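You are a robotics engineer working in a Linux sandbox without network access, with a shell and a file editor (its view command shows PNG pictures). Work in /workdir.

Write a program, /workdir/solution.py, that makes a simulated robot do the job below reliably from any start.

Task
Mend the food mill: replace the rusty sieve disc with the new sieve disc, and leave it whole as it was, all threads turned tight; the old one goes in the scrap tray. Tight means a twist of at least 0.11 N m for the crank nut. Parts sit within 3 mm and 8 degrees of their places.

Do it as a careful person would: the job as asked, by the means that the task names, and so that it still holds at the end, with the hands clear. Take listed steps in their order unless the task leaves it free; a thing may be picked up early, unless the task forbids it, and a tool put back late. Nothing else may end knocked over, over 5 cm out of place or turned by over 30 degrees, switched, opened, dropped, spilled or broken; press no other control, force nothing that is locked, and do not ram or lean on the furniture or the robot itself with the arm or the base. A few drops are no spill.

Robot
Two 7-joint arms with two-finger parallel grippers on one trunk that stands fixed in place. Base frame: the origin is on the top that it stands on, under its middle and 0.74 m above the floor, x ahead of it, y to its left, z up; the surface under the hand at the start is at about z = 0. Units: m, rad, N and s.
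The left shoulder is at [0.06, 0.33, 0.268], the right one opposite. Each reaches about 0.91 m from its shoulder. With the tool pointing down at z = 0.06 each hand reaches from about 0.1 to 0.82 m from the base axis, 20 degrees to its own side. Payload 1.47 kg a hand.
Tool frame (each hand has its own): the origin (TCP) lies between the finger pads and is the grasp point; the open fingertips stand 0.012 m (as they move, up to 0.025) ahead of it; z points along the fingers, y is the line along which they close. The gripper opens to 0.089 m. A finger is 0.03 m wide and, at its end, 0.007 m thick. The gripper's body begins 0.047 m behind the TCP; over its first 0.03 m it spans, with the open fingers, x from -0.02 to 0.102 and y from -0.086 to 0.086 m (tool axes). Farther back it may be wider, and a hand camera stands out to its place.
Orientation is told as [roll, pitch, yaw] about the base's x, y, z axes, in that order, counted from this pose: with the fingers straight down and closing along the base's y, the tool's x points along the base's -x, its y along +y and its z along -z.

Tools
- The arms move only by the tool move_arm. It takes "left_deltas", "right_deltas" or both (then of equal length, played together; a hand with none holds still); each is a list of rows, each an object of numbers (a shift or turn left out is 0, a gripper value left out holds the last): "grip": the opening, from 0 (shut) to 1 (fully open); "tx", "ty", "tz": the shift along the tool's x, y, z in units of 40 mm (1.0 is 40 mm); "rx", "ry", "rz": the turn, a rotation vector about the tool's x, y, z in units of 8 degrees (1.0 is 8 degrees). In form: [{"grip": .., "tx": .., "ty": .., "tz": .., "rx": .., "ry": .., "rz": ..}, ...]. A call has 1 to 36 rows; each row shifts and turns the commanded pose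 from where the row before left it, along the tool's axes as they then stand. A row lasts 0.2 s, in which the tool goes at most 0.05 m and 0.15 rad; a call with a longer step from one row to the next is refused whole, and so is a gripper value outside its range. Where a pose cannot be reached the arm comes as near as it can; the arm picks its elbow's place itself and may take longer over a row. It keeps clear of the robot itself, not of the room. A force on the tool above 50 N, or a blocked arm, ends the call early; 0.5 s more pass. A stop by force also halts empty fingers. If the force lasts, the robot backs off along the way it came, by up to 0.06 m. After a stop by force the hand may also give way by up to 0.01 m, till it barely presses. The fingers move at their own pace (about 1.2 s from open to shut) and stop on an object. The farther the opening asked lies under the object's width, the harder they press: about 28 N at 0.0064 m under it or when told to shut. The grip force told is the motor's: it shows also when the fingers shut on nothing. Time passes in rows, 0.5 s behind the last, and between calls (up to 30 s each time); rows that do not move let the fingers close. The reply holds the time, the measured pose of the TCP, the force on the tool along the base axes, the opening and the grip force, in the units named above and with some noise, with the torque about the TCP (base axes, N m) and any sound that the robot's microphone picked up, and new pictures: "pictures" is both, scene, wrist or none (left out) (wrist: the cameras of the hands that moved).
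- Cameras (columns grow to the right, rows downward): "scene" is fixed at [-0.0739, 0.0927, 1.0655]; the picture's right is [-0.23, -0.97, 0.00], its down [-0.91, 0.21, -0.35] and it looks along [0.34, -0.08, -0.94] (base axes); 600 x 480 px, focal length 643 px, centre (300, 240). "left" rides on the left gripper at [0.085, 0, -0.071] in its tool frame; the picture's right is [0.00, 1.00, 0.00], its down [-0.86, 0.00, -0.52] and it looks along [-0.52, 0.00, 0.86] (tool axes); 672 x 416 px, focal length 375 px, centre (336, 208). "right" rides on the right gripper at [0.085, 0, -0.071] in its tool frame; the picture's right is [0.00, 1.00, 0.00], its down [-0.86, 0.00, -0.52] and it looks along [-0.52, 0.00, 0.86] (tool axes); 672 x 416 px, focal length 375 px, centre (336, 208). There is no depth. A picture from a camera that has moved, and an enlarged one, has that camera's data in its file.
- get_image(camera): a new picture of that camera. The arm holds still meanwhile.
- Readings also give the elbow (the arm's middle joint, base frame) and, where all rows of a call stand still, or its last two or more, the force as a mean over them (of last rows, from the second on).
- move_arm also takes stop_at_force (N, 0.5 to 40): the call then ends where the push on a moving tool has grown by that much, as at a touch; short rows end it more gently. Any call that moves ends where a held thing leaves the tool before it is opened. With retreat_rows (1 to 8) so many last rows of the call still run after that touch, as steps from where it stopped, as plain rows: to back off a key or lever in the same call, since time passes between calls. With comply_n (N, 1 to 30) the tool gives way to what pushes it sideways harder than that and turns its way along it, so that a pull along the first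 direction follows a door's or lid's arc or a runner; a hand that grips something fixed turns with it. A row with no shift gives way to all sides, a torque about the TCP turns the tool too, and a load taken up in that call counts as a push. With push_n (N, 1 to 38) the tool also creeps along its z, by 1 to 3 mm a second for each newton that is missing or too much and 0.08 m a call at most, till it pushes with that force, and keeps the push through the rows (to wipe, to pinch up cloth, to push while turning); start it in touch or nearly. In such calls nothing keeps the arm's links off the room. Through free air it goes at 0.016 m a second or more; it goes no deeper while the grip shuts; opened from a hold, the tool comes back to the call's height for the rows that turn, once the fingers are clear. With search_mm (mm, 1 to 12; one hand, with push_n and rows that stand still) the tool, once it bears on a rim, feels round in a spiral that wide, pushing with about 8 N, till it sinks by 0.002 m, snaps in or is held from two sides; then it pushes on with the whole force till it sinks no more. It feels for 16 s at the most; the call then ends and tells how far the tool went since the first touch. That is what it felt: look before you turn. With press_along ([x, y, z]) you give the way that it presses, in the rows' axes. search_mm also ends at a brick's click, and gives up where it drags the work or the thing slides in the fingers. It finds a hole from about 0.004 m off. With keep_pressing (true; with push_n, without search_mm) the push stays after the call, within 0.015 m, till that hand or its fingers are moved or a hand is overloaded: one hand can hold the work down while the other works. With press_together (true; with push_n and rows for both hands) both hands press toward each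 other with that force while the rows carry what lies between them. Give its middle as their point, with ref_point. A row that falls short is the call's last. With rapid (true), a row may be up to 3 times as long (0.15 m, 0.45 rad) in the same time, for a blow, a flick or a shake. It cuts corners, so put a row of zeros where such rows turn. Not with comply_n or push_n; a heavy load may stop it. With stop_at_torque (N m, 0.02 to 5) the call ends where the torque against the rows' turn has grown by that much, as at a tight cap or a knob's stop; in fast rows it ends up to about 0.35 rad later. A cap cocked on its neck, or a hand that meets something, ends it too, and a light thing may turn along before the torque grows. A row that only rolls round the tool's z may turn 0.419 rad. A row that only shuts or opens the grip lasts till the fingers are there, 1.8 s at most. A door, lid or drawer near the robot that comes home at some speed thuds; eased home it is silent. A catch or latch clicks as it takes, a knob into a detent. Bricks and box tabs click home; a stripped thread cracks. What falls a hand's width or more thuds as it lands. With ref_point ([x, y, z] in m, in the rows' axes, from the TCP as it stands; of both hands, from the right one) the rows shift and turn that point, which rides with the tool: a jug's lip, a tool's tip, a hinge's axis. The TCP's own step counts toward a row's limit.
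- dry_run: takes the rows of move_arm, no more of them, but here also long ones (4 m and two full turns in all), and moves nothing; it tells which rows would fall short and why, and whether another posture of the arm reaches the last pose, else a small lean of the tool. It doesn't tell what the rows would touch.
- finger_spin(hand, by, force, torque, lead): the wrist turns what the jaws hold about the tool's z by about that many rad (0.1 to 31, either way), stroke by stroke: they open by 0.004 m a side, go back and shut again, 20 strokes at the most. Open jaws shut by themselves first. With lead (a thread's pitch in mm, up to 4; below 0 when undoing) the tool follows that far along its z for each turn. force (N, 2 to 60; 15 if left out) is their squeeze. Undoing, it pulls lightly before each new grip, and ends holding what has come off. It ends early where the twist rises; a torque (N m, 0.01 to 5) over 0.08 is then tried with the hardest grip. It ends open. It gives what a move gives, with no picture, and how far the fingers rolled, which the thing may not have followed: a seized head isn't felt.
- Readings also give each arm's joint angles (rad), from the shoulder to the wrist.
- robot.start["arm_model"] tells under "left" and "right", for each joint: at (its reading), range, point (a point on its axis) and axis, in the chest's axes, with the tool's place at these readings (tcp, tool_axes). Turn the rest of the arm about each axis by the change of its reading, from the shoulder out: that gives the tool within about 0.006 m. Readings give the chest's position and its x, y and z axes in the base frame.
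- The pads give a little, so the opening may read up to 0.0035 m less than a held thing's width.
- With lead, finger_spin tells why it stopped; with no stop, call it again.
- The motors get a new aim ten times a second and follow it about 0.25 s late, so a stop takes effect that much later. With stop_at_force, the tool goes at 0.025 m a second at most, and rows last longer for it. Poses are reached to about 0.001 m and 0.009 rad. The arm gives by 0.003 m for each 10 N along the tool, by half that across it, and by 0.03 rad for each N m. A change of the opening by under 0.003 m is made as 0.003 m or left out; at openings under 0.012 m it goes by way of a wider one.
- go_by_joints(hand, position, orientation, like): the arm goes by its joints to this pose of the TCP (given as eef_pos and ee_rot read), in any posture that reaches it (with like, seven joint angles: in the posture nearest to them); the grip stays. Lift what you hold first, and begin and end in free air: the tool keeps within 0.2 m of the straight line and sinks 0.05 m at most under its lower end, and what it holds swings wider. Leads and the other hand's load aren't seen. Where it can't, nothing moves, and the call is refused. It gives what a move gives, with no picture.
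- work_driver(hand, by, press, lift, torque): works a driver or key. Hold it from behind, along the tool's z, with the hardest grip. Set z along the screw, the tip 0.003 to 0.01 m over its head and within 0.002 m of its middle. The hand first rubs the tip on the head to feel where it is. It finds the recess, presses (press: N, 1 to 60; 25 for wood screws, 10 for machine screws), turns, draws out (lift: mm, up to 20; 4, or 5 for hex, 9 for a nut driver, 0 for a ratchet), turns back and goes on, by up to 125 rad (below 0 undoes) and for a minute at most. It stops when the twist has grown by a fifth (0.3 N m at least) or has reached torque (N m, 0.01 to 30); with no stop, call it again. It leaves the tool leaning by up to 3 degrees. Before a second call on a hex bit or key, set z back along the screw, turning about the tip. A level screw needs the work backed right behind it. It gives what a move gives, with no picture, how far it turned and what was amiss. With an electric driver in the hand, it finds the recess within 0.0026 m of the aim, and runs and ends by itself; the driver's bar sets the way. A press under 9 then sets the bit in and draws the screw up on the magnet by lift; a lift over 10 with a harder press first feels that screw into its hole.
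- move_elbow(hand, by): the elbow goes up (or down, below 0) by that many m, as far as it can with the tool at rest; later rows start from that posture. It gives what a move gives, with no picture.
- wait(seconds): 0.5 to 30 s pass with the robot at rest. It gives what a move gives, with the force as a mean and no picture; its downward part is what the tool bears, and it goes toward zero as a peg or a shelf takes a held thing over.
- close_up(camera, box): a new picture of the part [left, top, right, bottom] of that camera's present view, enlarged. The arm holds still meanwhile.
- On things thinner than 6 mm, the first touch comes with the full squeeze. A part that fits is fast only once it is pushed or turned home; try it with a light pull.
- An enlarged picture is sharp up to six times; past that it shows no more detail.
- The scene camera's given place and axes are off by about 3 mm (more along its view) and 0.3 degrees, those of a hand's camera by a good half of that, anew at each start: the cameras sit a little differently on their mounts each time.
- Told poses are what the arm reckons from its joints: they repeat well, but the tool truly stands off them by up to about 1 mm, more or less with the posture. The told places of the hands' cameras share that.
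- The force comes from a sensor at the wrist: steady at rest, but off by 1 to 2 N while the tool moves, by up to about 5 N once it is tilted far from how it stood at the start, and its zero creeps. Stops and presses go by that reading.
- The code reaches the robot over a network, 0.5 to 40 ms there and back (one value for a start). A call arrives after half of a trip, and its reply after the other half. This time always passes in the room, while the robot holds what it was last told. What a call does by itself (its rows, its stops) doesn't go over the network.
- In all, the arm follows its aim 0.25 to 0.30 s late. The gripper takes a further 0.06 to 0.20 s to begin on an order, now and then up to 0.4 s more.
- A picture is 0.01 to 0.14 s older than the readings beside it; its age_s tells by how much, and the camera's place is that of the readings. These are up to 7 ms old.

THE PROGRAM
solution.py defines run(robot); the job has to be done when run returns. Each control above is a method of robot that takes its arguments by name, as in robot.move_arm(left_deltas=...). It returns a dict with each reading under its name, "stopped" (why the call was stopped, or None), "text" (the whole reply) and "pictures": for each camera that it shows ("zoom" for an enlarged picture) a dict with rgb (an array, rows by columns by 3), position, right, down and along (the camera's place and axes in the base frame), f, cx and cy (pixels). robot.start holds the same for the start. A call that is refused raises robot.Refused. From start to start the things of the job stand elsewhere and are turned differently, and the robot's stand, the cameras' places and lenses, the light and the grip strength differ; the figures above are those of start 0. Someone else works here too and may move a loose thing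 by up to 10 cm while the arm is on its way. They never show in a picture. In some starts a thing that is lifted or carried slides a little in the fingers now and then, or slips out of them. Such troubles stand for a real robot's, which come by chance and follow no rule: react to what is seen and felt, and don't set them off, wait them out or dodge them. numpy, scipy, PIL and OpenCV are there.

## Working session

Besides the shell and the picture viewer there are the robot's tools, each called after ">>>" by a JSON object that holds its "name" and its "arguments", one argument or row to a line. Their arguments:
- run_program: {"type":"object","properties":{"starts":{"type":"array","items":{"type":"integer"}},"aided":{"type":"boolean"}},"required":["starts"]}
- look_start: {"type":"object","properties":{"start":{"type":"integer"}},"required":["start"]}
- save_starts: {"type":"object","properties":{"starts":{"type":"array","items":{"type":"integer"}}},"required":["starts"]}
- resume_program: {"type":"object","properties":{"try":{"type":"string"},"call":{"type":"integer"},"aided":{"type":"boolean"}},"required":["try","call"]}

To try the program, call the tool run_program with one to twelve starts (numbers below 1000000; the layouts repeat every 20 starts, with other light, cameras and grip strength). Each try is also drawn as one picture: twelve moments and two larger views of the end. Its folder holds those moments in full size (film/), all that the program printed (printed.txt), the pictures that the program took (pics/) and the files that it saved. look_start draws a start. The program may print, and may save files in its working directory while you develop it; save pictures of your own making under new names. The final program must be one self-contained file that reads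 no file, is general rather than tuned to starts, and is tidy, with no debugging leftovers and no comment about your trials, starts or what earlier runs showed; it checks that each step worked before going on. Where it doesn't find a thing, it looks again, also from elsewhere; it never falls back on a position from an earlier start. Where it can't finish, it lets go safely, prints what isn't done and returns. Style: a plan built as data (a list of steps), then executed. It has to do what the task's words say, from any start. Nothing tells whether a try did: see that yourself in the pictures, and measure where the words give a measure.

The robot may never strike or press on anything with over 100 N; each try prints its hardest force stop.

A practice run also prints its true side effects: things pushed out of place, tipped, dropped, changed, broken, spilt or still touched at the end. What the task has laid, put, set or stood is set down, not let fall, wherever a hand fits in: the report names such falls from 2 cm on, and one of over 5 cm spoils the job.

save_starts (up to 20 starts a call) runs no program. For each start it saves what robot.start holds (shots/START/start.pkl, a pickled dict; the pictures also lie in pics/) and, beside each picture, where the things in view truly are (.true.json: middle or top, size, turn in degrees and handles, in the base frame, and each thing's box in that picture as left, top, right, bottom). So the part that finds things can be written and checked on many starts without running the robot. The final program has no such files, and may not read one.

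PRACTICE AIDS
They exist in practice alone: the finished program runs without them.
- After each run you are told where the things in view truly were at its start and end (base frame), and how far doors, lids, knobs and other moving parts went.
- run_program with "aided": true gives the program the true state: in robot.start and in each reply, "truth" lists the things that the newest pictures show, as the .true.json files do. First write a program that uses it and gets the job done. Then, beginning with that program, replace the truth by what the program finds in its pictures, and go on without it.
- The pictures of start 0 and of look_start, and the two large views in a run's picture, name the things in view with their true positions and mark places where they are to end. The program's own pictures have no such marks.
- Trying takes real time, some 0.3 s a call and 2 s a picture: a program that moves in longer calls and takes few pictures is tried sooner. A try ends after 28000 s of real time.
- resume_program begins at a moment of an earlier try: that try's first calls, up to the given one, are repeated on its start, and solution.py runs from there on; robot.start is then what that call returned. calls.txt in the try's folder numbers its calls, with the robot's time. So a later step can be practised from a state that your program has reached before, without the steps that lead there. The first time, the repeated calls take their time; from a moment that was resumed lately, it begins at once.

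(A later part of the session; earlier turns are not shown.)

```bash
cd /workdir; cat src/a_head.py src/b_shape.py src/c_things.py src/d_view.py
```

```text
"""Mends the food mill: takes it apart, swaps the sieve disc and builds it up again.

Everything is found in the pictures of the hand cameras, by fitting edge models of the things.
Units are m, rad, N and s; places are in the robot's base frame. A hand's frame has its origin
at the TCP and the base's axes when the fingers point down: z runs from the fingers to the wrist,
y is the line along which they close, and the camera stands out towards -x.
"""
import copy
from dataclasses import dataclass, field

import cv2
import numpy as np
from scipy.spatial.transform import Rotation

UP = np.array([0.0, 0.0, 1.0])


class Trouble(Exception):
    """Something did not go as planned; the step may be tried again."""


# ---------------------------------------------------------------- geometry

def wrap(angle, period=2 * np.pi):
    return (angle + period / 2) % period - period / 2


def heading(angle):
    return np.array([np.cos(angle), np.sin(angle), 0.0])


def turned(vector):
    return Rotation.from_rotvec(vector).as_matrix()


def at_height(point, z):
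    return np.array([point[0], point[1], z])


def apart(a, b):
    """Distance of two places as seen from above."""
    return float(np.hypot(a[0] - b[0], a[1] - b[1]))


def ring(radius, z, count, x=0.0):
    angles = (np.arange(count) + 0.5) * 2 * np.pi / count
    return np.c_[x + radius * np.cos(angles), radius * np.sin(angles), np.full(count, z)]


@dataclass
class Pose:
    p: np.ndarray = field(default_factory=lambda: np.zeros(3))
    R: np.ndarray = field(default_factory=lambda: np.eye(3))

    @staticmethod
    def at(point, yaw=0.0, pitch=0.0):
        return Pose(np.array(point, float), turned(yaw * UP) @ turned([0, pitch, 0]))

    def __matmul__(self, other):
        return Pose(self.p + self.R @ other.p, self.R @ other.R)

    def inverse(self):
        return Pose(-self.R.T @ self.p, self.R.T)

    def apply(self, points):
        return np.asarray(points) @ self.R.T + self.p

    def raised(self, by):
        return Pose(self.p + by * UP, self.R)

    def nudged(self, step, pivot):
        """Shifted by step[:3] and turned by step[3:] (outer axes) about a point of its own."""
        R = turned(step[3:]) @ self.R
        return Pose(self.apply(pivot) + step[:3] - R @ pivot, R)

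    def angle_to(self, other):
        return float(np.arccos(np.clip((np.trace(self.R.T @ other.R) - 1) / 2, -1, 1)))

    @property
    def yaw(self):
        return float(np.arctan2(self.R[1, 0] - self.R[0, 1], self.R[0, 0] + self.R[1, 1]))

    @property
    def lean(self):
        """The turn that is left without the yaw, as a rotation vector."""
        return Rotation.from_matrix(turned(-self.yaw * UP) @ self.R).as_rotvec()

    @property
    def tilt(self):
        return float(np.arccos(np.clip(self.R[2, 2], -1, 1)))


# ---------------------------------------------------------------- shapes

class Shape:
    """The edges of a thing, in its own frame, and the solids that may hide edges."""

    def __init__(self, middle):
        self.middle = np.array(middle, float)
        self.points, self.tangents = np.zeros((0, 3)), np.zeros((0, 3))
        self.tubes, self.solids = [], []

    def edge(self, points, tangents):
        self.points = np.vstack([self.points, points])
        self.tangents = np.vstack([self.tangents, tangents])

    def circle(self, radius, z, count, x=0.0):
        self.edge(ring(radius, z, count, x), np.cross(UP, ring(1.0, 0.0, count)))

    def line(self, a, b, count):
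        a, b = np.array(a, float), np.array(b, float)
        self.edge(a + np.linspace(0.12, 0.88, count)[:, None] * (b - a),
                  np.tile((b - a) / np.linalg.norm(b - a), (count, 1)))

    def square(self, half, z, count):
        corners = ring(half * np.sqrt(2), z, 4)
        for k in range(4):
            self.line(corners[k - 1], corners[k], count)

    def tube(self, radius, a, b, count):
        """A round rod from a to b, of which the outline is seen."""
        self.tubes.append((radius, np.array(a, float), np.array(b, float), count))

    def cylinder(self, radius, z0, z1, x=0.0):
        self.solids.append(lambda p: (np.hypot(p[..., 0] - x, p[..., 1]) < radius) & (p[..., 2] > z0) & (p[..., 2] < z1))

    def box(self, low, high, frame=Pose()):
        def inside(p):
            p = frame.inverse().apply(p)
            return np.all((p > low) & (p < high), axis=-1)
        self.solids.append(inside)

    def outline(self, pose, eye):
        """Edge points and their tangents in the thing's own frame, as seen from eye."""
        eye = pose.inverse().apply(eye)
        points, tangents = [self.points], [self.tangents]
        for radius, a, b, count in self.tubes:
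            axis = (b - a) / np.linalg.norm(b - a)
            out = (eye - a) - axis * ((eye - a) @ axis)
            distance = np.linalg.norm(out)
            if distance < 2 * radius:
                continue
            out, c = out / distance, radius / distance
            for side in (-1, 1):
                offset = radius * (c * out + side * np.sqrt(1 - c * c) * np.cross(axis, out))
                points.append(a + offset + np.linspace(0.08, 0.92, count)[:, None] * (b - a))
                tangents.append(np.tile(axis, (count, 1)))
        return np.vstack(points), np.vstack(tangents)

    def hides(self, pose, points, eye):
        """Which of the points this thing, standing at pose, hides from the eye."""
        back = pose.inverse()
        points, eye = back.apply(points), back.apply(eye)
        rays = eye - points
        rays /= np.linalg.norm(rays, axis=1, keepdims=True)
        steps = np.r_[np.arange(0.0012, 0.02, 0.0008), np.arange(0.02, 0.17, 0.0025)]
        probes = points[:, None] + steps[None, :, None] * rays[:, None]
        hidden = np.zeros(len(points), bool)
        for inside in self.solids:
            hidden |= inside(probes).any(axis=1)
        return hidden


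# ---------------------------------------------------------------- the things of the job
# Each has its origin on its axis, level with its underside. The mill's handle points along its -x.

RIM_Z, RIM_RADIUS, POST_TOP, PITCH = 0.0922, 0.0919, 0.119, 0.00125
TRAY_FLOOR = 0.004


def rim_shape():
    shape = Shape((0, 0, RIM_Z))
    shape.circle(RIM_RADIUS, RIM_Z, 110)
    shape.circle(0.0867, RIM_Z, 110)
    shape.cylinder(0.004, 0.03, POST_TOP)
    return shape


def handle_shape():
    shape = Shape((0, 0, RIM_Z))
    shape.tube(0.011, (-0.115, 0, 0.0815), (-0.198, 0, 0.0815), 16)
    for y in (-0.01, 0.01):
        shape.line((-0.093, y, 0.0833), (-0.111, y, 0.0833), 4)
    return shape


def tray_shape():
    shape = Shape((0, 0, 0.02))
    shape.square(0.0798, 0.02, 24)
    shape.square(0.0772, 0.02, 16)
    return shape


def disc_shape():
    shape = Shape((0, 0, 0.008))
    shape.circle(0.0589, 0.0035, 90)
    shape.circle(0.011, 0.0035, 16)
    shape.circle(0.011, 0.02, 24)
    shape.circle(0.0045, 0.02, 12)
    shape.tube(0.011, (0, 0, 0.0035), (0, 0, 0.02), 4)
    shape.cylinder(0.0585, 0.0, 0.0031)
    shape.cylinder(0.0106, 0.0, 0.0197)
    return shape


def paddle_shape():
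    shape = Shape((0, 0, 0.03))
    shape.circle(0.015, 0.018, 20)
    shape.circle(0.015, 0.0257, 30)
    shape.tube(0.015, (0, 0, 0.018), (0, 0, 0.0257), 3)
    shape.tube(0.011, (0, 0, 0.0257), (0, 0, 0.0578), 10)
    shape.circle(0.011, 0.0578, 24)
    shape.square(0.0075, 0.0578, 5)
    shape.square(0.0075, 0.068, 9)
    shape.circle(0.0045, 0.068, 12)
    for corner in ring(0.0075 * np.sqrt(2), 0.0578, 4):
        shape.line(corner, at_height(corner, 0.068), 3)
    shape.cylinder(0.0146, 0.018, 0.0254)
    shape.cylinder(0.0106, 0.025, 0.0575)
    shape.box((-0.0072, -0.0072, 0.057), (0.0072, 0.0072, 0.0677))
    for k in range(3):
        blade = Pose.at((0, 0, 0.0136), k * 2 * np.pi / 3) @ Pose(R=turned([0.76, 0, 0]))
        corners = blade.apply([(0.014, -0.009, 0), (0.0507, -0.0167, 0), (0.0507, 0.0154, 0), (0.014, 0.0145, 0)])
        for a, b, count in zip(corners, corners[1:], (9, 6, 9)):
            shape.line(a, b, count)
        shape.box((0.014, -0.008, -0.0006), (0.049, 0.013, 0.0006), blade)
    return shape


def crank_shape():
    shape = Shape((0.03, 0, 0.01))
    shape.circle(0.0163, 0.0014, 30)
    shape.circle(0.0164, 0.014, 44)
    shape.tube(0.0164, (0, 0, 0.0014), (0, 0, 0.014), 4)
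    shape.square(0.0081, 0.014, 8)
    for y in (-0.008, 0.008):
        shape.line((0.012, y, 0.004), (0.068, y, 0.004), 14)
    shape.tube(0.0126, (0.0656, 0, 0.02), (0.0656, 0, 0.03), 4)
    shape.circle(0.0108, 0.0325, 14, x=0.0656)
    shape.cylinder(0.0159, 0.0017, 0.0137)
    shape.cylinder(0.0118, 0.016, 0.0305, x=0.0656)
    shape.cylinder(0.0065, 0.0, 0.017, x=0.0656)
    shape.box((0, -0.0077, 0.0003), (0.073, 0.0077, 0.0037))
    return shape


def nut_shape():
    shape = Shape((0, 0, 0.0085))
    shape.circle(0.0143, 0.017, 40)
    shape.circle(0.0143, 0.0036, 24)
    shape.circle(0.0043, 0.016, 12)
    shape.tube(0.0146, (0, 0, 0.0036), (0, 0, 0.017), 5)
    shape.cylinder(0.0135, 0.004, 0.0157)
    return shape


@dataclass(eq=False)
class Thing:
    name: str
    shape: Shape
    radius: float           # round the shape's middle
    fill: float             # the share of that circle that it covers
    colour: str
    patch: np.ndarray       # points on it that have that colour
    least: float = 0.42     # the quality from which on a fit counts
    period: float = 0.0     # the turn after which it looks the same; 0 if it is round
    width: float = 0.0      # between the fingers
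    grip_z: float = 0.0     # the TCP's height over its underside, when held
    seat_z: float = 0.0     # its underside's height in the mill
    entry_z: float = POST_TOP   # that height where it begins to slide on
    play: float = 0.0012    # how far it may be off there


RIM, HANDLE = rim_shape(), handle_shape()
TRAY = Thing('scrap tray', tray_shape(), 0.11, 0.65, 'yellow', tray_shape().points[::2] * [0.99, 0.99, 1], 0.5, np.pi / 2)
OLD_DISC, NEW_DISC = (Thing(name, disc_shape(), 0.06, 0.9, colour, ring(0.045, 0.0035, 40), least,
                            width=0.0215, grip_z=0.032, seat_z=0.032)
                      for name, colour, least in (('rusty sieve disc', 'rust', 0.38), ('new sieve disc', 'grey', 0.5)))
PADDLE = Thing('paddle', paddle_shape(), 0.055, 0.25, 'any', ring(0.006, 0.068, 8), 0.42, 2 * np.pi,
               width=0.0218, grip_z=0.064, seat_z=0.036, entry_z=POST_TOP - 0.018)
CRANK = Thing('crank', crank_shape(), 0.05, 0.25, 'red', ring(0.005, 0.03, 8, x=0.0656), 0.52, 2 * np.pi,
              width=0.0329, grip_z=0.028, seat_z=0.094, entry_z=0.104, play=0.0006)
NUT = Thing('crank nut', nut_shape(), 0.017, 0.8, 'black', ring(0.01, 0.017, 12), 0.4,
            width=0.0287, grip_z=0.0275, seat_z=0.1087)


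# ---------------------------------------------------------------- pictures

COLOURS = {     # by the logarithms of red over green and of blue over green, and by green itself
    'any': lambda r, b, g: g >= 0,
    'red': lambda r, b, g: r > 0.5,
    'yellow': lambda r, b, g: (b < -0.4) & (r < 0.4),
    'rust': lambda r, b, g: (r > 0.12) & (r - b > 0.3),
    'grey': lambda r, b, g: (np.abs(r) < 0.2) & (r - b < 0.3),
    'black': lambda r, b, g: (np.abs(r) < 0.22) & (g < 105),
}


def finger_reach(opening):
    """How far the fingertips stand ahead of the TCP."""
    return float(np.interp(opening, [0, 0.02, 0.033, 0.05, 0.07, 0.089], [0.0246, 0.0256, 0.025, 0.0231, 0.019, 0.0126]))


def finger_corners(opening, side):
    """Boxes (as corner points in the hand's frame) that enclose one finger."""
    tip, inner = -finger_reach(opening) - 0.0015, opening / 2 - 0.0005
    boxes = [(0.0165, 0.0095, 0.0, 0.022), (0.0175, 0.016, 0.02, 0.045), (0.0185, 0.033, 0.04, 0.058), (0.0185, 0.06, 0.056, 0.075)]
    return [np.array([[x, side * y, tip + z] for x in (-half, half) for y in (inner, inner + thick) for z in (z0, z1)])
            for half, thick, z0, z1 in boxes]


def sample(image, x, y, nearest=False):
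    """The image's values at these columns and rows; zero outside."""
    count, width = x.size, 1024
    maps = np.full((2, count // width + 1, width), -9, np.float32)
    maps.reshape(2, -1)[:, :count] = np.clip(x, -9, 9000).ravel(), np.clip(y, -9, 9000).ravel()
    values = cv2.remap(image, maps[0], maps[1], cv2.INTER_NEAREST if nearest else cv2.INTER_LINEAR)
    return values.reshape((-1,) + image.shape[2:])[:count].reshape(x.shape + image.shape[2:])


class View:
    """A picture with its camera. mount is the camera's true place in the frame of its told one."""

    def __init__(self, picture, hand_pose, opening, mount):
        rgb = np.asarray(picture['rgb'], np.float32)
        axes = np.array([picture['right'], picture['down'], picture['along']], float).T
        self.told = Pose(np.array(picture['position'], float), Rotation.from_matrix(axes).as_matrix())
        self.camera, self.hand_pose = self.told @ mount, hand_pose
        self.f, self.centre = picture['f'], np.array([picture['cx'], picture['cy']]) - 0.5
        self.tone = cv2.GaussianBlur(np.log(rgb + 25), (0, 0), 0.8)
        smooth = cv2.GaussianBlur(rgb, (0, 0), 1.2)
        self.tint = np.dstack([np.log((smooth[..., [0, 2]] + 10) / (smooth[..., [1]] + 10)), smooth[..., 1]])
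        self.free = np.ones(rgb.shape[:2], np.uint8)
        for corners in finger_corners(opening, -1) + finger_corners(opening, 1):
            cv2.fillConvexPoly(self.free, cv2.convexHull(self.project(hand_pose.apply(corners)).astype(np.int32)), 0)
        self.free[:3] = self.free[-3:] = self.free[:, :3] = self.free[:, -3:] = 0
        self.table_tint = None
        self._fields = {}

    def in_hand_frame(self):
        view = copy.copy(self)
        view.camera = self.hand_pose.inverse() @ self.camera
        return view

    def project(self, points):
        local = self.camera.inverse().apply(points)
        return self.centre + self.f * local[..., :2] / np.maximum(local[..., 2:], 0.005)

    def pixel_size(self, point):
        return float(np.linalg.norm(point - self.camera.p)) / self.f

    def at(self, image, points):
        pixels = self.project(points)
        return sample(image, pixels[..., 0], pixels[..., 1], nearest=True)

    def sees(self, points):
        return self.at(self.free, points) > 0

    def commonest_tint(self):
        """The commonest colour that is not a grey: from high above the table, the table's."""
        tints = self.tint[self.free > 0][::7, :2]
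        tints = tints[np.linalg.norm(tints, axis=1) > 0.18]
        if len(tints) < 500:
            raise Trouble('the table is not in view')
        counts, r, b = np.histogram2d(*tints.T, bins=24, range=[(-1.2, 1.2)] * 2)
        i, j = np.unravel_index(counts.argmax(), counts.shape)
        return np.median(tints[np.linalg.norm(tints - (r[i] + 0.05, b[j] + 0.05), axis=1) < 0.15], axis=0)

    def shows_table(self, points):
        off = np.linalg.norm(self.at(self.tint, points)[..., :2] - self.table_tint, axis=-1)
        return self.sees(points) & (off < 0.45 * np.linalg.norm(self.table_tint))

    def open_to(self, points, others):
        """Which of the points are in view and not hidden by one of the other (shape, pose)."""
        keep = self.sees(points)
        for shape, pose in others:
            if keep.any():
                keep[keep] = ~shape.hides(pose, points[keep], self.camera.p)
        return keep

    def shows(self, colour, points, others=()):
        """Of the points that can be seen, the share that has this colour."""
        if not COLOURS[colour](*self.at(self.tint, points).T).any():
            return 0.0
        tints = self.at(self.tint, points[self.open_to(points, others)])
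        return float(COLOURS[colour](*tints.T).sum() / max(len(tints), 4))

    def edge_field(self, blur=0.0):
        """Per pixel, the edge's direction as a doubled angle, with a length of 0 to 1 for its clearness."""
        if blur not in self._fields:
            if blur:
                self._fields[blur] = cv2.GaussianBlur(self.edge_field(), (0, 0), blur) * float(np.hypot(1, blur / 1.5))
            else:
                gx, gy = (cv2.Sobel(self.tone, cv2.CV_32F, *order) / 8 for order in ((1, 0), (0, 1)))
                xx, yy, xy = (gx * gx).sum(2), (gy * gy).sum(2), (gx * gy).sum(2)
                weight = self.free / (xx + yy + 0.06 ** 2)
                self._fields[blur] = np.dstack([(xx - yy) * weight, 2 * xy * weight]).astype(np.float32)
        return self._fields[blur]

    def normals(self, points, tangents):
        pixels = self.project(points)
        along = self.project(points + 1e-4 * tangents) - pixels
        along /= np.linalg.norm(along, axis=-1, keepdims=True) + 1e-9
        return pixels, np.stack([-along[..., 1], along[..., 0]], -1)

    def edges(self, shape, pose, others=(), in_view=True):
        """The shape's edge points and tangents (own frame) that neither it nor the other (shape, pose) hide."""
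        points, tangents = shape.outline(pose, self.camera.p)
        keep = self.sees(pose.apply(points)) if in_view else np.ones(len(points), bool)
        for other, where in [(shape, pose), *others]:
            keep[keep] = ~other.hides(where, pose.apply(points[keep]), self.camera.p)
        return points[keep], tangents[keep]

    def agreement(self, points, tangents, shifts=np.zeros((1, 3)), blur=0.0):
        """For each shift, the sum of how well the picture's edges lie along the given ones (up to 1 each)."""
        _, n = self.normals(points, tangents)
        doubled = np.c_[n[:, 0] ** 2 - n[:, 1] ** 2, 2 * n[:, 0] * n[:, 1]].astype(np.float32).ravel()
        local = self.camera.inverse().apply(points).astype(np.float32)
        shifts = (shifts @ self.camera.R).astype(np.float32)
        sums = []
        for chunk in np.array_split(shifts, len(shifts) // 2000 + 1):
            x, y, z = (local[None, :, k] + chunk[:, None, k] for k in range(3))
            scale = np.float32(self.f) / np.maximum(z, np.float32(0.005))
            found = sample(self.edge_field(blur), x * scale + float(self.centre[0]), y * scale + float(self.centre[1]))
            sums.append(found.reshape(len(chunk), -1) @ doubled)
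        return np.concatenate(sums)

    def pull(self, points, tangents, reach):
        """Where the picture's edges within reach (pixels) pull these points to: targets, normals, weights."""
        pixels, normals = self.normals(points, tangents)
        offsets = np.arange(-round(2 * reach) - 2, round(2 * reach) + 3) / 2
        across = pixels[:, None] + offsets[None, :, None] * normals[:, None]
        side = np.c_[normals[:, 1], -normals[:, 0]][:, None]
        profile = sum(sample(self.tone, *np.moveaxis(across + k * side, -1, 0)) for k in (-2, -1, 0, 1, 2)) / 5
        slope = np.linalg.norm(profile[:, 2:] - profile[:, :-2], axis=2)
        before, middle, after = slope[:, :-2], slope[:, 1:-1], slope[:, 2:]
        merit = np.sqrt(middle) * ((middle >= before) & (middle > after)) * np.exp(-(offsets[2:-2] / reach) ** 2)
        best = np.arange(len(pixels)), merit.argmax(axis=1)
        bend = np.minimum((before - 2 * middle + after)[best], -1e-6)
        offset = offsets[2:-2][best[1]] + np.clip(0.5 * (before - after)[best] / bend, -0.5, 0.5) / 2
        clearness = (merit[best] > 0) * middle[best] ** 2 / (middle[best] ** 2 + 0.05 ** 2)
        return pixels + offset[:, None] * normals, normals, np.sqrt(clearness / (1 + (2 * offset / reach) ** 2)) / 2

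    def misfit(self, points, pull):
        targets, normals, weights = pull
        return ((self.project(points) - targets) * normals).sum(1) * weights
```

```bash
cd /workdir; cat src/e_find.py
```

```text
# ---------------------------------------------------------------- fitting shapes to pictures

FLAT = np.array([0.005, 0.005, 0, 0, 0, 0.1])       # slack of x, y, z and the turns for a thing that stands


def quality(views, shape, pose, others=()):
    """How well the pictures show the shape's edges, from 0 to 1; a shape that is mostly out of view counts less."""
    total, count = 0.0, 0
    for view in views:
        points, tangents = view.edges(shape, pose, others)
        total += view.agreement(pose.apply(points), tangents @ pose.R.T)[0]
        count += len(points)
    return float(total / max(count, 0.2 * len(shape.points), 16))


def search(views, shape, guesses, span, others=()):
    """Slides each guessed pose over a grid (span: half its sides); gives the best place of each, best first."""
    span = np.array(span, float)
    pixel = min(view.pixel_size(guesses[0].apply(shape.middle)) for view in views)
    places = 40000 / len(guesses) if span.max() > 0.05 else 600
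    step = max(1.6 * pixel, 2 * (np.prod(span[span > 0]) / places) ** (1 / np.count_nonzero(span)))
    shifts = np.stack(np.meshgrid(*[np.arange(-round(s / step), round(s / step) + 1) * step for s in span]), -1).reshape(-1, 3)
    found = []
    for pose in guesses:
        scores, count = 0.0, 1
        for view in views:
            points, tangents = view.edges(shape, pose, others, in_view=False)
            blur = round(step / view.pixel_size(pose.apply(shape.middle))) / 2
            scores = scores + view.agreement(pose.apply(points), tangents @ pose.R.T, shifts, blur)
            count += len(points)
        found.append((scores.max() / count, Pose(pose.p + shifts[scores.argmax()], pose.R)))
    return [pose for _, pose in sorted(found, key=lambda item: -item[0])]


def gauss_newton(misfit, state, slack):
    """One step for the state, whose parts may stray from zero by about slack (0: fixed)."""
    free = np.flatnonzero(slack)
    base = misfit(state)
    columns = np.array([(misfit(state + 1e-5 * np.eye(len(state))[k]) - base) / 1e-5 for k in free]).T
    prior = 1 / np.asarray(slack, float)[free] ** 2
    state = state.copy()
    state[free] -= np.linalg.solve(columns.T @ columns + np.diag(prior), columns.T @ base + prior * state[free])
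    return state


def refine(views, shape, guess, slack, others=()):
    """The pose near guess that lays the shape's edges on those of the views."""
    state = np.zeros(6)
    for turn, reach in enumerate((4, 3, 2, 2, 1.5, 1.5)):
        pose = guess.nudged(state, shape.middle)
        if turn % 3 == 0:
            edges = [(view, *view.edges(shape, pose, others)) for view in views]
        pulls = [(view, points, view.pull(pose.apply(points), tangents @ pose.R.T, reach))
                 for view, points, tangents in edges if len(points) >= 10]
        if not pulls:
            break
        state = gauss_newton(lambda trial: np.concatenate([view.misfit(guess.nudged(trial, shape.middle).apply(points), pull)
                                                           for view, points, pull in pulls]), state, slack)
    return guess.nudged(state, shape.middle)


def locate(views, shape, guesses, span, slack, others=()):
    """Searches round the guesses and refines the best few; gives the best quality with its pose."""
    chosen = []
    for pose in search(views, shape, guesses, span, others):
        if len(chosen) < 4 or len(chosen) < 6 and all(pose.angle_to(other) > 0.3 for other in chosen):
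            chosen.append(pose)
    fits = [refine(views, shape, pose, slack, others) for pose in chosen]
    return max(((quality(views, shape, pose, others), pose) for pose in fits), key=lambda item: item[0])


def calibrate(views, centre):
    """From views of the rim with the hand turned different ways: the camera's mount and the rim's centre."""
    def rim_for(state):
        for view in views:
            view.camera = view.told @ Pose(state[:3], turned(state[3:6]))
        return Pose(centre + np.r_[state[6:], 0])

    def misfit(state):
        rim = rim_for(state)
        return np.concatenate([view.misfit(rim.apply(points), pull) for view, points, pull in pulls])

    rims = [locate([view], RIM, [Pose(centre)], (0.008, 0.008, 0.006), (0.005, 0.005, 0.005, 0.01, 0.01, 0))[1] for view in views]
    state = np.zeros(8)
    for reach in (2, 3, 3, 2, 2, 1.5, 1.5):
        pulls = []
        for view, rim in zip(views, rims):
            points, tangents = view.edges(RIM, rim)
            pulls.append((view, points, view.pull(rim.apply(points), tangents @ rim.R.T, reach)))
        state = gauss_newton(misfit, state, [0.003] * 3 + [0.004] * 3 + [0.01] * 2)
        rims = [rim_for(state)] * len(views)
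    return Pose(state[:3], turned(state[3:6])), rims[0].p


# ---------------------------------------------------------------- finding the things

ROBOT_FEET = [(0.06, 0.33), (0.06, -0.33), (0.0, 0.0)]


def find_rim(views, near, span, others=(), depth=0.0):
    """The foot of the mill's axis, within span of near; depth is the doubt about the camera's height."""
    score, pose = locate(views, RIM, [Pose(near)], (span, span, depth), (0.01, 0.01, depth, 0, 0, 0), others)
    note('rim', score, pose.p)  #D
    return at_height(pose.p, 0.0) if score > 0.5 else None


def find_handle(views, centre, others=()):
    """The yaw of the mill that stands at centre, from its red handle."""
    spine = np.linspace((-0.12, 0, 0.09), (-0.195, 0, 0.09), 16)
    guesses = [Pose.at(centre, yaw) for yaw in np.radians(np.arange(0, 360, 0.75))]
    guesses = [pose for pose in guesses if any(view.shows('red', pose.apply(spine), others) > 0.8 for view in views)]
    if not guesses:
        return None
    pose = refine(views, HANDLE, max(guesses, key=lambda guess: quality(views, HANDLE, guess, others)), (0, 0, 0, 0, 0, 0.1), others)
    note('handle', quality(views, HANDLE, pose, others), np.degrees(pose.yaw))  #D
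    return pose.yaw if quality(views, HANDLE, pose, others) > 0.5 else None


def blots(view, thing, near, span):
    """Places round near where something of about the thing's size lies on the bare table, likeliest first."""
    cell = 0.004
    steps = np.arange(-span - thing.radius - 0.03, span + thing.radius + 0.03, cell)
    grid = np.stack(np.meshgrid(near[0] + steps, near[1] + steps, [thing.shape.middle[2]]), -1)[:, :, 0]
    table = view.shows_table(grid).astype(np.float32)
    cover = view.sees(grid) - table
    reach = int((thing.radius + 0.022) / cell)
    radii = cell * np.hypot(*np.mgrid[-reach:reach + 1, -reach:reach + 1])
    inner, outer = radii < thing.radius, (radii > thing.radius + 0.006) & (radii < thing.radius + 0.022)
    fill, spill, bare = (cv2.filter2D(image, -1, kernel / kernel.sum(), borderType=cv2.BORDER_CONSTANT)
                         for image, kernel in ((cover, inner), (cover, outer), (table, outer)))
    score = cv2.GaussianBlur((fill - spill) / thing.fill, (0, 0), max(1.0, 0.2 * thing.radius / cell))
    peaks = (score >= cv2.dilate(score, np.ones((9, 9)))) & (score > 0.25) & (bare > 0.25)
    peaks &= np.linalg.norm(grid[..., :2] - near[:2], axis=-1) < span
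    for foot in ROBOT_FEET:
        peaks &= np.linalg.norm(grid[..., :2] - foot, axis=-1) > 0.09
    return grid[peaks][np.argsort(-score[peaks])][:5]


def yaws_of(thing, step=0.2):
    return np.linspace(0, thing.period, max(1, int(thing.period / step)), endpoint=False)


def about_middle(thing, middle, R):
    return Pose(middle - R @ thing.shape.middle, R)


def find_standing(view, thing, near, span, others=(), expected=None):
    """The quality and the pose of a thing that stands where it is expected, or on the table within span of near."""
    slack = FLAT * [1, 1, 1, 1, 1, thing.period > 0]
    fits = []
    if expected is not None:
        guesses = [expected.nudged(np.r_[np.zeros(5), yaw], thing.shape.middle) for yaw in ((-0.2, 0, 0.2) if thing.period else (0,))]
        fits.append(locate([view], thing.shape, guesses, (0.012, 0.012, 0), slack, others))
    if not fits or fits[0][0] < thing.least + 0.15:
        reach = max(0.012, 0.4 * thing.radius)
        for middle in blots(view, thing, near, span):
            guesses = [about_middle(thing, middle, turned(yaw * UP)) for yaw in yaws_of(thing)]
            fits.append(locate([view], thing.shape, guesses, (reach, reach, 0), slack, others))
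    note('standing', thing.name, [(round(s, 2), p.p.round(3), view.shows(thing.colour, p.apply(thing.patch), others)) for s, p in fits])  #D
    fits = [(score, pose) for score, pose in fits if score > thing.least and view.shows(thing.colour, pose.apply(thing.patch), others) > 0.45]
    return max(fits, key=lambda item: item[0], default=(0, None))


def find_near(views, part, expected, others=(), loose=False):
    """The part's pose at about the expected place, or None. A loose part may also be higher, lower or tipped."""
    slack = FLAT * [1, 1, 1, 1, 1, part.period > 0] + np.array([0, 0, 0.003, 0.03, 0.1, 0]) * loose
    pitches = (0, 0.12, 0.24, 0.36) if loose and part is CRANK else (expected.lean[1],)
    fits = []
    for turns in (np.arange(-2, 3) * 0.06, yaws_of(part, 0.1)) if part.period else ([0.0],):
        if not fits or fits[0][0] < part.least + 0.1:
            guesses = [Pose.at(expected.p, expected.yaw + turn, pitch) for pitch in pitches for turn in turns]
            fits.append(locate(views, part.shape, guesses, (0.006, 0.006, 0.004 * loose), slack, others))
    score, pose = max(fits, key=lambda fit: fit[0])
    note('near', part.name, score, pose.p * 1e3, np.degrees(pose.yaw), np.degrees(pose.lean), len(fits))  #D
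    return pose if score > part.least else None


def find_held(view, part, hold):
    """The part's pose in the hand's frame: as it last was, rolled between the pads, or slid; None if it is not seen."""
    views, twist = [view.in_hand_frame()], 0.04 if part.period else 0
    pivot = hold.inverse().apply([0, 0, -0.015])

    def guesses(start, axis, step, count):
        return [start.nudged(np.r_[0, 0, 0, k * step * axis], pivot) for k in range(-count, count + 1)]

    rolls = guesses(hold, hold.R[:, 2], 0.05, 7 if part.period else 0)
    score, kept = locate(views, part.shape, rolls, (0.004, 0, 0), (0.003, 0.0005, 0.0005, 0.01, 0.04, twist))
    swings = [pose for roll in rolls[1::2] or rolls for pose in guesses(roll, np.array([0, 1, 0]), 0.09, 5)]
    slid_score, slid = locate(views, part.shape, swings, (0.012, 0, 0.014), (0.003, 0.0005, 0.003, 0.01, 0.06, twist))
    note('held', part.name, score, kept.p * 1e3, np.degrees(kept.lean), np.degrees(kept.yaw - hold.yaw), '|', slid_score, slid.p * 1e3, np.degrees(slid.lean), np.degrees(slid.yaw - hold.yaw))  #D
    if max(score, slid_score) < part.least:
        return None
    return slid if slid_score > score + 0.05 else kept
```

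```bash
cd /workdir; cat src/f_hand.py src/g_table.py
```

```text
# ---------------------------------------------------------------- the arms

TO_TOOL = np.array([-1.0, 1.0, -1.0])       # from a hand's axes to its tool's
STILL = {'tx': 0.0}
FULL_OPENING = 0.0888
WRIST_LIMIT = 2.75
CLEAR_Z = 0.145                             # above the mill and all that lies on the table
LOOK_DOWN = 0.45                            # the pitch at which the camera looks about straight down


class Slipped(Trouble):
    """A part has left the fingers."""

    def __init__(self, part, pose):
        super().__init__(f'the {part.name} slipped out of the fingers')
        self.part, self.pose = part, pose


class OutOfReach(Trouble):
    """The arm fell short of a pose."""


class Link:
    """The robot, with its newest readings."""

    def __init__(self, robot):
        self.robot, self.readings = robot, dict(robot.start)

    def call(self, control, **arguments):
        try:
            reply = getattr(self.robot, control)(**arguments)
        except self.robot.Refused as refusal:
            raise Trouble(f'{control} was refused: {refusal}') from refusal
        self.readings.update(reply)
        log_call(self, control, arguments, reply)  #D
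        return reply


def row_between(a, b):
    shift = TO_TOOL * (a.R.T @ (b.p - a.p)) / 0.04
    turn = TO_TOOL * Rotation.from_matrix(a.R.T @ b.R).as_rotvec() / np.radians(8)
    return dict(zip(('tx', 'ty', 'tz', 'rx', 'ry', 'rz'), map(float, np.r_[shift, turn])))


def roll_rows(angle, rate, lead=0.0):
    """Rows that turn about the fingers' axis, anticlockwise from above, and rise by lead for each turn."""
    count = int(np.ceil(abs(angle) / rate))
    return [{'rz': float(-angle / count / np.radians(8)), 'tz': float(-lead * angle / count / (2 * np.pi) / 0.04)} for _ in range(count)]


def lift_row(by):
    return {'tz': -by / 0.04}


def grip_row(opening):
    return {'grip': float(min(1.0, opening / FULL_OPENING))}


class Hand:
    """One arm. Its roll is the hand's yaw counted from the line out of its base; the wrist allows 0 to 2 pi."""

    def __init__(self, link, name):
        self.link, self.name = link, name
        self.side = 1 if name == 'left' else -1
        self.base = np.array([0.06, 0.33 * self.side, 0.0])
        self.mount, self.table_tint = None, None    # of its camera
        self.part, self.hold = None, None           # what it holds, with that part's pose in its frame
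        self.idle_force = 0.0                       # the upward force that it read before it last gripped

    def reading(self, name):
        return self.link.readings[f'{self.name}_{name}']

    @property
    def pose(self):
        return Pose(np.array(self.reading('eef_pos')), Rotation.from_euler('xyz', self.reading('ee_rot')).as_matrix())

    @property
    def opening(self):
        return self.reading('opening')

    @property
    def wrist(self):
        return self.reading('joint angles')[6]

    @property
    def twist(self):
        return self.reading('wrist_torque')[2]

    def bearing(self, point):
        return float(np.arctan2(point[1] - self.base[1], point[0] - self.base[0]))

    def yaw_for(self, point, roll):
        return self.bearing(point) + self.side * roll

    def roll_for(self, point, yaw):
        return (self.side * (yaw - self.bearing(point))) % (2 * np.pi)

    @property
    def easy_roll(self):
        return float(np.clip(self.wrist + np.pi, 0.9, 5.4))

    def over(self, point, z, roll, pitch=0.0):
        return Pose.at(at_height(point, z), self.yaw_for(point, roll), pitch)

    def room_to_turn(self, direction):
        """How far the wrist can still turn anticlockwise (direction 1) or clockwise (-1)."""
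        return WRIST_LIMIT - self.side * direction * self.wrist

    def play(self, rows, **options):
        """Plays the rows; tells whether a stop that the options ask for ended them."""
        for first in range(0, len(rows), 36):
            stopped = self.link.call('move_arm', **{f'{self.name}_deltas': rows[first:first + 36]}, **options)['stopped']
            if self.part and self.opening < 0.008:
                part, self.part = self.part, None
                raise Slipped(part, self.pose @ self.hold)
            if stopped and options and 'asked' in stopped:
                return True
            if stopped:
                raise Trouble(stopped)
        return False

    def path(self, a, b, step):
        """Poses from a to b, the wrist's way round and wide of the arm's own base."""
        sweep, turn = wrap(self.bearing(b.p) - self.bearing(a.p)), wrap(b.yaw - a.yaw)
        if min(a.p[2], b.p[2]) > CLEAR_Z + 0.02:
            turn = min(turn + np.array([-2, 0, 2]) * np.pi,
                       key=lambda t: max(abs(self.wrist + self.side * (t - sweep)), 2.9) + 0.01 * abs(t))

        def place(share):
            point = a.p + share * (b.p - a.p)
            least = min(0.27, (1 - share) * apart(a.p, self.base) + share * apart(b.p, self.base))
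            return point + heading(self.bearing(point)) * max(0.0, least - apart(point, self.base))

        length = 20 * np.linalg.norm(np.diff([place(share) for share in np.linspace(0, 1, 21)], axis=0), axis=1).max()
        count = max(1, int(np.ceil(max(length / step, np.hypot(turn, np.linalg.norm(b.lean - a.lean)) / 0.135))))
        return [Pose(place(share), turned((a.yaw + share * turn) * UP) @ turned(a.lean + share * (b.lean - a.lean)))
                for share in np.arange(1, count + 1) / count]

    def rows_through(self, poses):
        return [row_between(a, b) for a, b in zip([self.pose] + poses, poses)]

    def go(self, target, step=0.035, opening=None):
        """Goes to the pose and comes to rest there."""
        rows = self.rows_through(self.path(self.pose, target, step))
        if opening is not None:
            rows[0].update(grip_row(opening))
        self.play(rows + [STILL] * 3)
        if np.linalg.norm(self.pose.p - target.p) > 0.008 or self.pose.angle_to(target) > 0.08:
            raise OutOfReach(f'the {self.name} hand fell short of {target.p.round(3)}')

    def settle(self, target, tolerance):
        for _ in range(5):
            if apart(self.pose.p, target.p) < tolerance and self.pose.angle_to(target) < 0.012:
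                return
            self.go(target)

    def feel(self, target, force, slowly=0.01, crawl=0.002):
        """Goes to the pose, at a crawl over the last stretch; tells whether it met a push before."""
        here = self.pose
        way = np.linalg.norm(target.p - here.p)
        near = Pose(target.p + (here.p - target.p) * slowly / way, target.R) if way > slowly else here
        poses = ([] if near is here else self.path(here, near, 0.005)) + self.path(near, target, crawl)
        return self.play(self.rows_through(poses), stop_at_force=force)

    def slide(self, target, force, slowly=0.01):
        """Feels on through a passing drag; tells whether it got there."""
        for _ in range(4):
            before = self.pose.p
            if not self.feel(target, force, slowly):
                return True
            if np.linalg.norm(self.pose.p - before) < 0.002:
                break
        return False

    @property
    def clear_height(self):
        """The height of the TCP from which on the fingers and their part pass over everything."""
        lowest = (self.pose @ self.hold).apply(self.part.shape.points)[:, 2].min() - self.pose.p[2] if self.part else 0
        return CLEAR_Z - min(lowest, -0.026)

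    def rise(self, by_feel=False):
        """Straight up to the clear height."""
        here = self.pose
        up = Pose(at_height(here.p, self.clear_height), here.R)
        if here.p[2] > up.p[2] - 0.006:
            return
        if not by_feel:
            self.go(up, step=0.02)
        elif not self.slide(up, 7, slowly=0.001):
            raise Trouble(f'the {self.name} hand is caught')

    def travel(self, target, opening=None):
        """Goes to the pose over whatever is in the way."""
        if apart(self.pose.p, target.p) > 0.02 or self.pose.angle_to(target) > 0.3:
            self.rise()
            above = Pose(at_height(target.p, max(target.p[2], self.clear_height)), target.R)
            try:
                self.go(above, opening=opening)
            except OutOfReach:
                self.swing_to(above)
            if above.p[2] == target.p[2]:
                return
        elif opening is not None:
            self.play([grip_row(opening)])
        if target.p[2] < min(self.pose.p[2] - 0.01, self.clear_height) and self.feel(target, 6, slowly=0.001):
            raise Trouble(f'the {self.name} hand met something on its way down')
        self.go(target, step=0.02)

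    def swing_to(self, target):
        """Reaches the pose in the arm's natural posture, high over the table."""
        self.go(Pose(at_height(self.pose.p, max(self.pose.p[2], self.clear_height + 0.1)), self.pose.R))
        high = Pose(at_height(target.p, max(target.p[2], self.pose.p[2])), target.R)
        like = [-self.side * self.bearing(target.p), -0.5, 0.0, 2.4, 0.0, 1.3, self.roll_for(target.p, target.yaw) - np.pi]
        try:
            self.link.call('go_by_joints', hand=self.name, position=high.p.tolist(), like=[float(angle) for angle in like],
                           orientation=Rotation.from_matrix(high.R).as_euler('xyz').tolist())
        except Trouble as trouble:
            raise OutOfReach(str(trouble)) from trouble
        self.go(target)

    def rest(self):
        place = self.base + 0.32 * heading(self.side) + 0.36 * UP
        if np.linalg.norm(self.pose.p - place) > 0.03:
            self.travel(self.over(place, place[2], self.easy_roll))

    def shut_on(self, part):
        self.idle_force = self.reading('force')[2]
        self.play([grip_row(0.0)])
        if abs(self.opening - part.width) > 0.003:
            raise Trouble(f'the fingers shut to {self.opening} m, not on the {part.name}')

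    def let_go(self):
        self.part = None
        self.play([grip_row(max(self.opening + 0.016, 0.038))])

    def regrip(self, part, place, direction):
        """Opens a little, winds the wrist back for a stroke in that direction and shuts again at place."""
        upright = Pose.at(place, self.pose.yaw)
        self.play([grip_row(part.width + 0.01)] + self.rows_through(self.path(self.pose, upright, 0.02))
                  + roll_rows(-direction * self.room_to_turn(-direction), 0.41) + [STILL, grip_row(0.0)])
        if abs(self.opening - part.width) > 0.003:
            raise Trouble(f'the {part.name} is no longer between the fingers')

    def tug(self):
        """Pulls a millimetre at a time and reads the force at rest; tells whether what it holds is fast."""
        for count in range(1, 7):
            self.play([lift_row(0.001)] + [STILL] * 3)
            note('tug', self.pose.p[2], self.reading('force'), self.idle_force)  #D
            if self.reading('force')[2] < self.idle_force - 2.5:
                self.play([lift_row(-0.001 * count)])
                return True
        return False


# ---------------------------------------------------------------- free room on the table

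BODY = np.array([[x, y, 0] for x in np.linspace(-0.11, 0.025, 7) for y in np.linspace(-0.086, 0.086, 8)])


class Table:
    """A map of the places where the bare table, or a thing that is known, has been seen."""
    CELL = 0.01

    def __init__(self):
        self.grid = np.stack(np.meshgrid(np.arange(-0.1, 0.9, self.CELL), np.arange(-0.9, 0.9, self.CELL), [0]), -1)[:, :, 0]
        self.known = np.zeros(self.grid.shape[:2], bool)

    def distance(self, point):
        return np.linalg.norm(self.grid[..., :2] - point[:2], axis=-1)

    def take_in(self, view):
        self.known |= view.shows_table(self.grid) & (self.distance(view.camera.p) < 1.5 * view.camera.p[2])

    def explain(self, circles):
        for centre, radius in circles:
            self.known |= self.distance(centre) < radius + 0.025

    def room(self, circles):
        """A function that gives, for points, the distance to the nearest circle or unknown place."""
        known = cv2.morphologyEx(self.known.astype(np.uint8), cv2.MORPH_CLOSE, np.ones((3, 3), np.uint8))
        room = cv2.distanceTransform(known, cv2.DIST_L2, 5) * self.CELL
        for centre, radius in circles:
            room = np.minimum(room, self.distance(centre) - radius).astype(np.float32)
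        return lambda points: sample(room, *np.moveaxis((points - self.grid[0, 0])[..., :2] / self.CELL, -1, 0))
```

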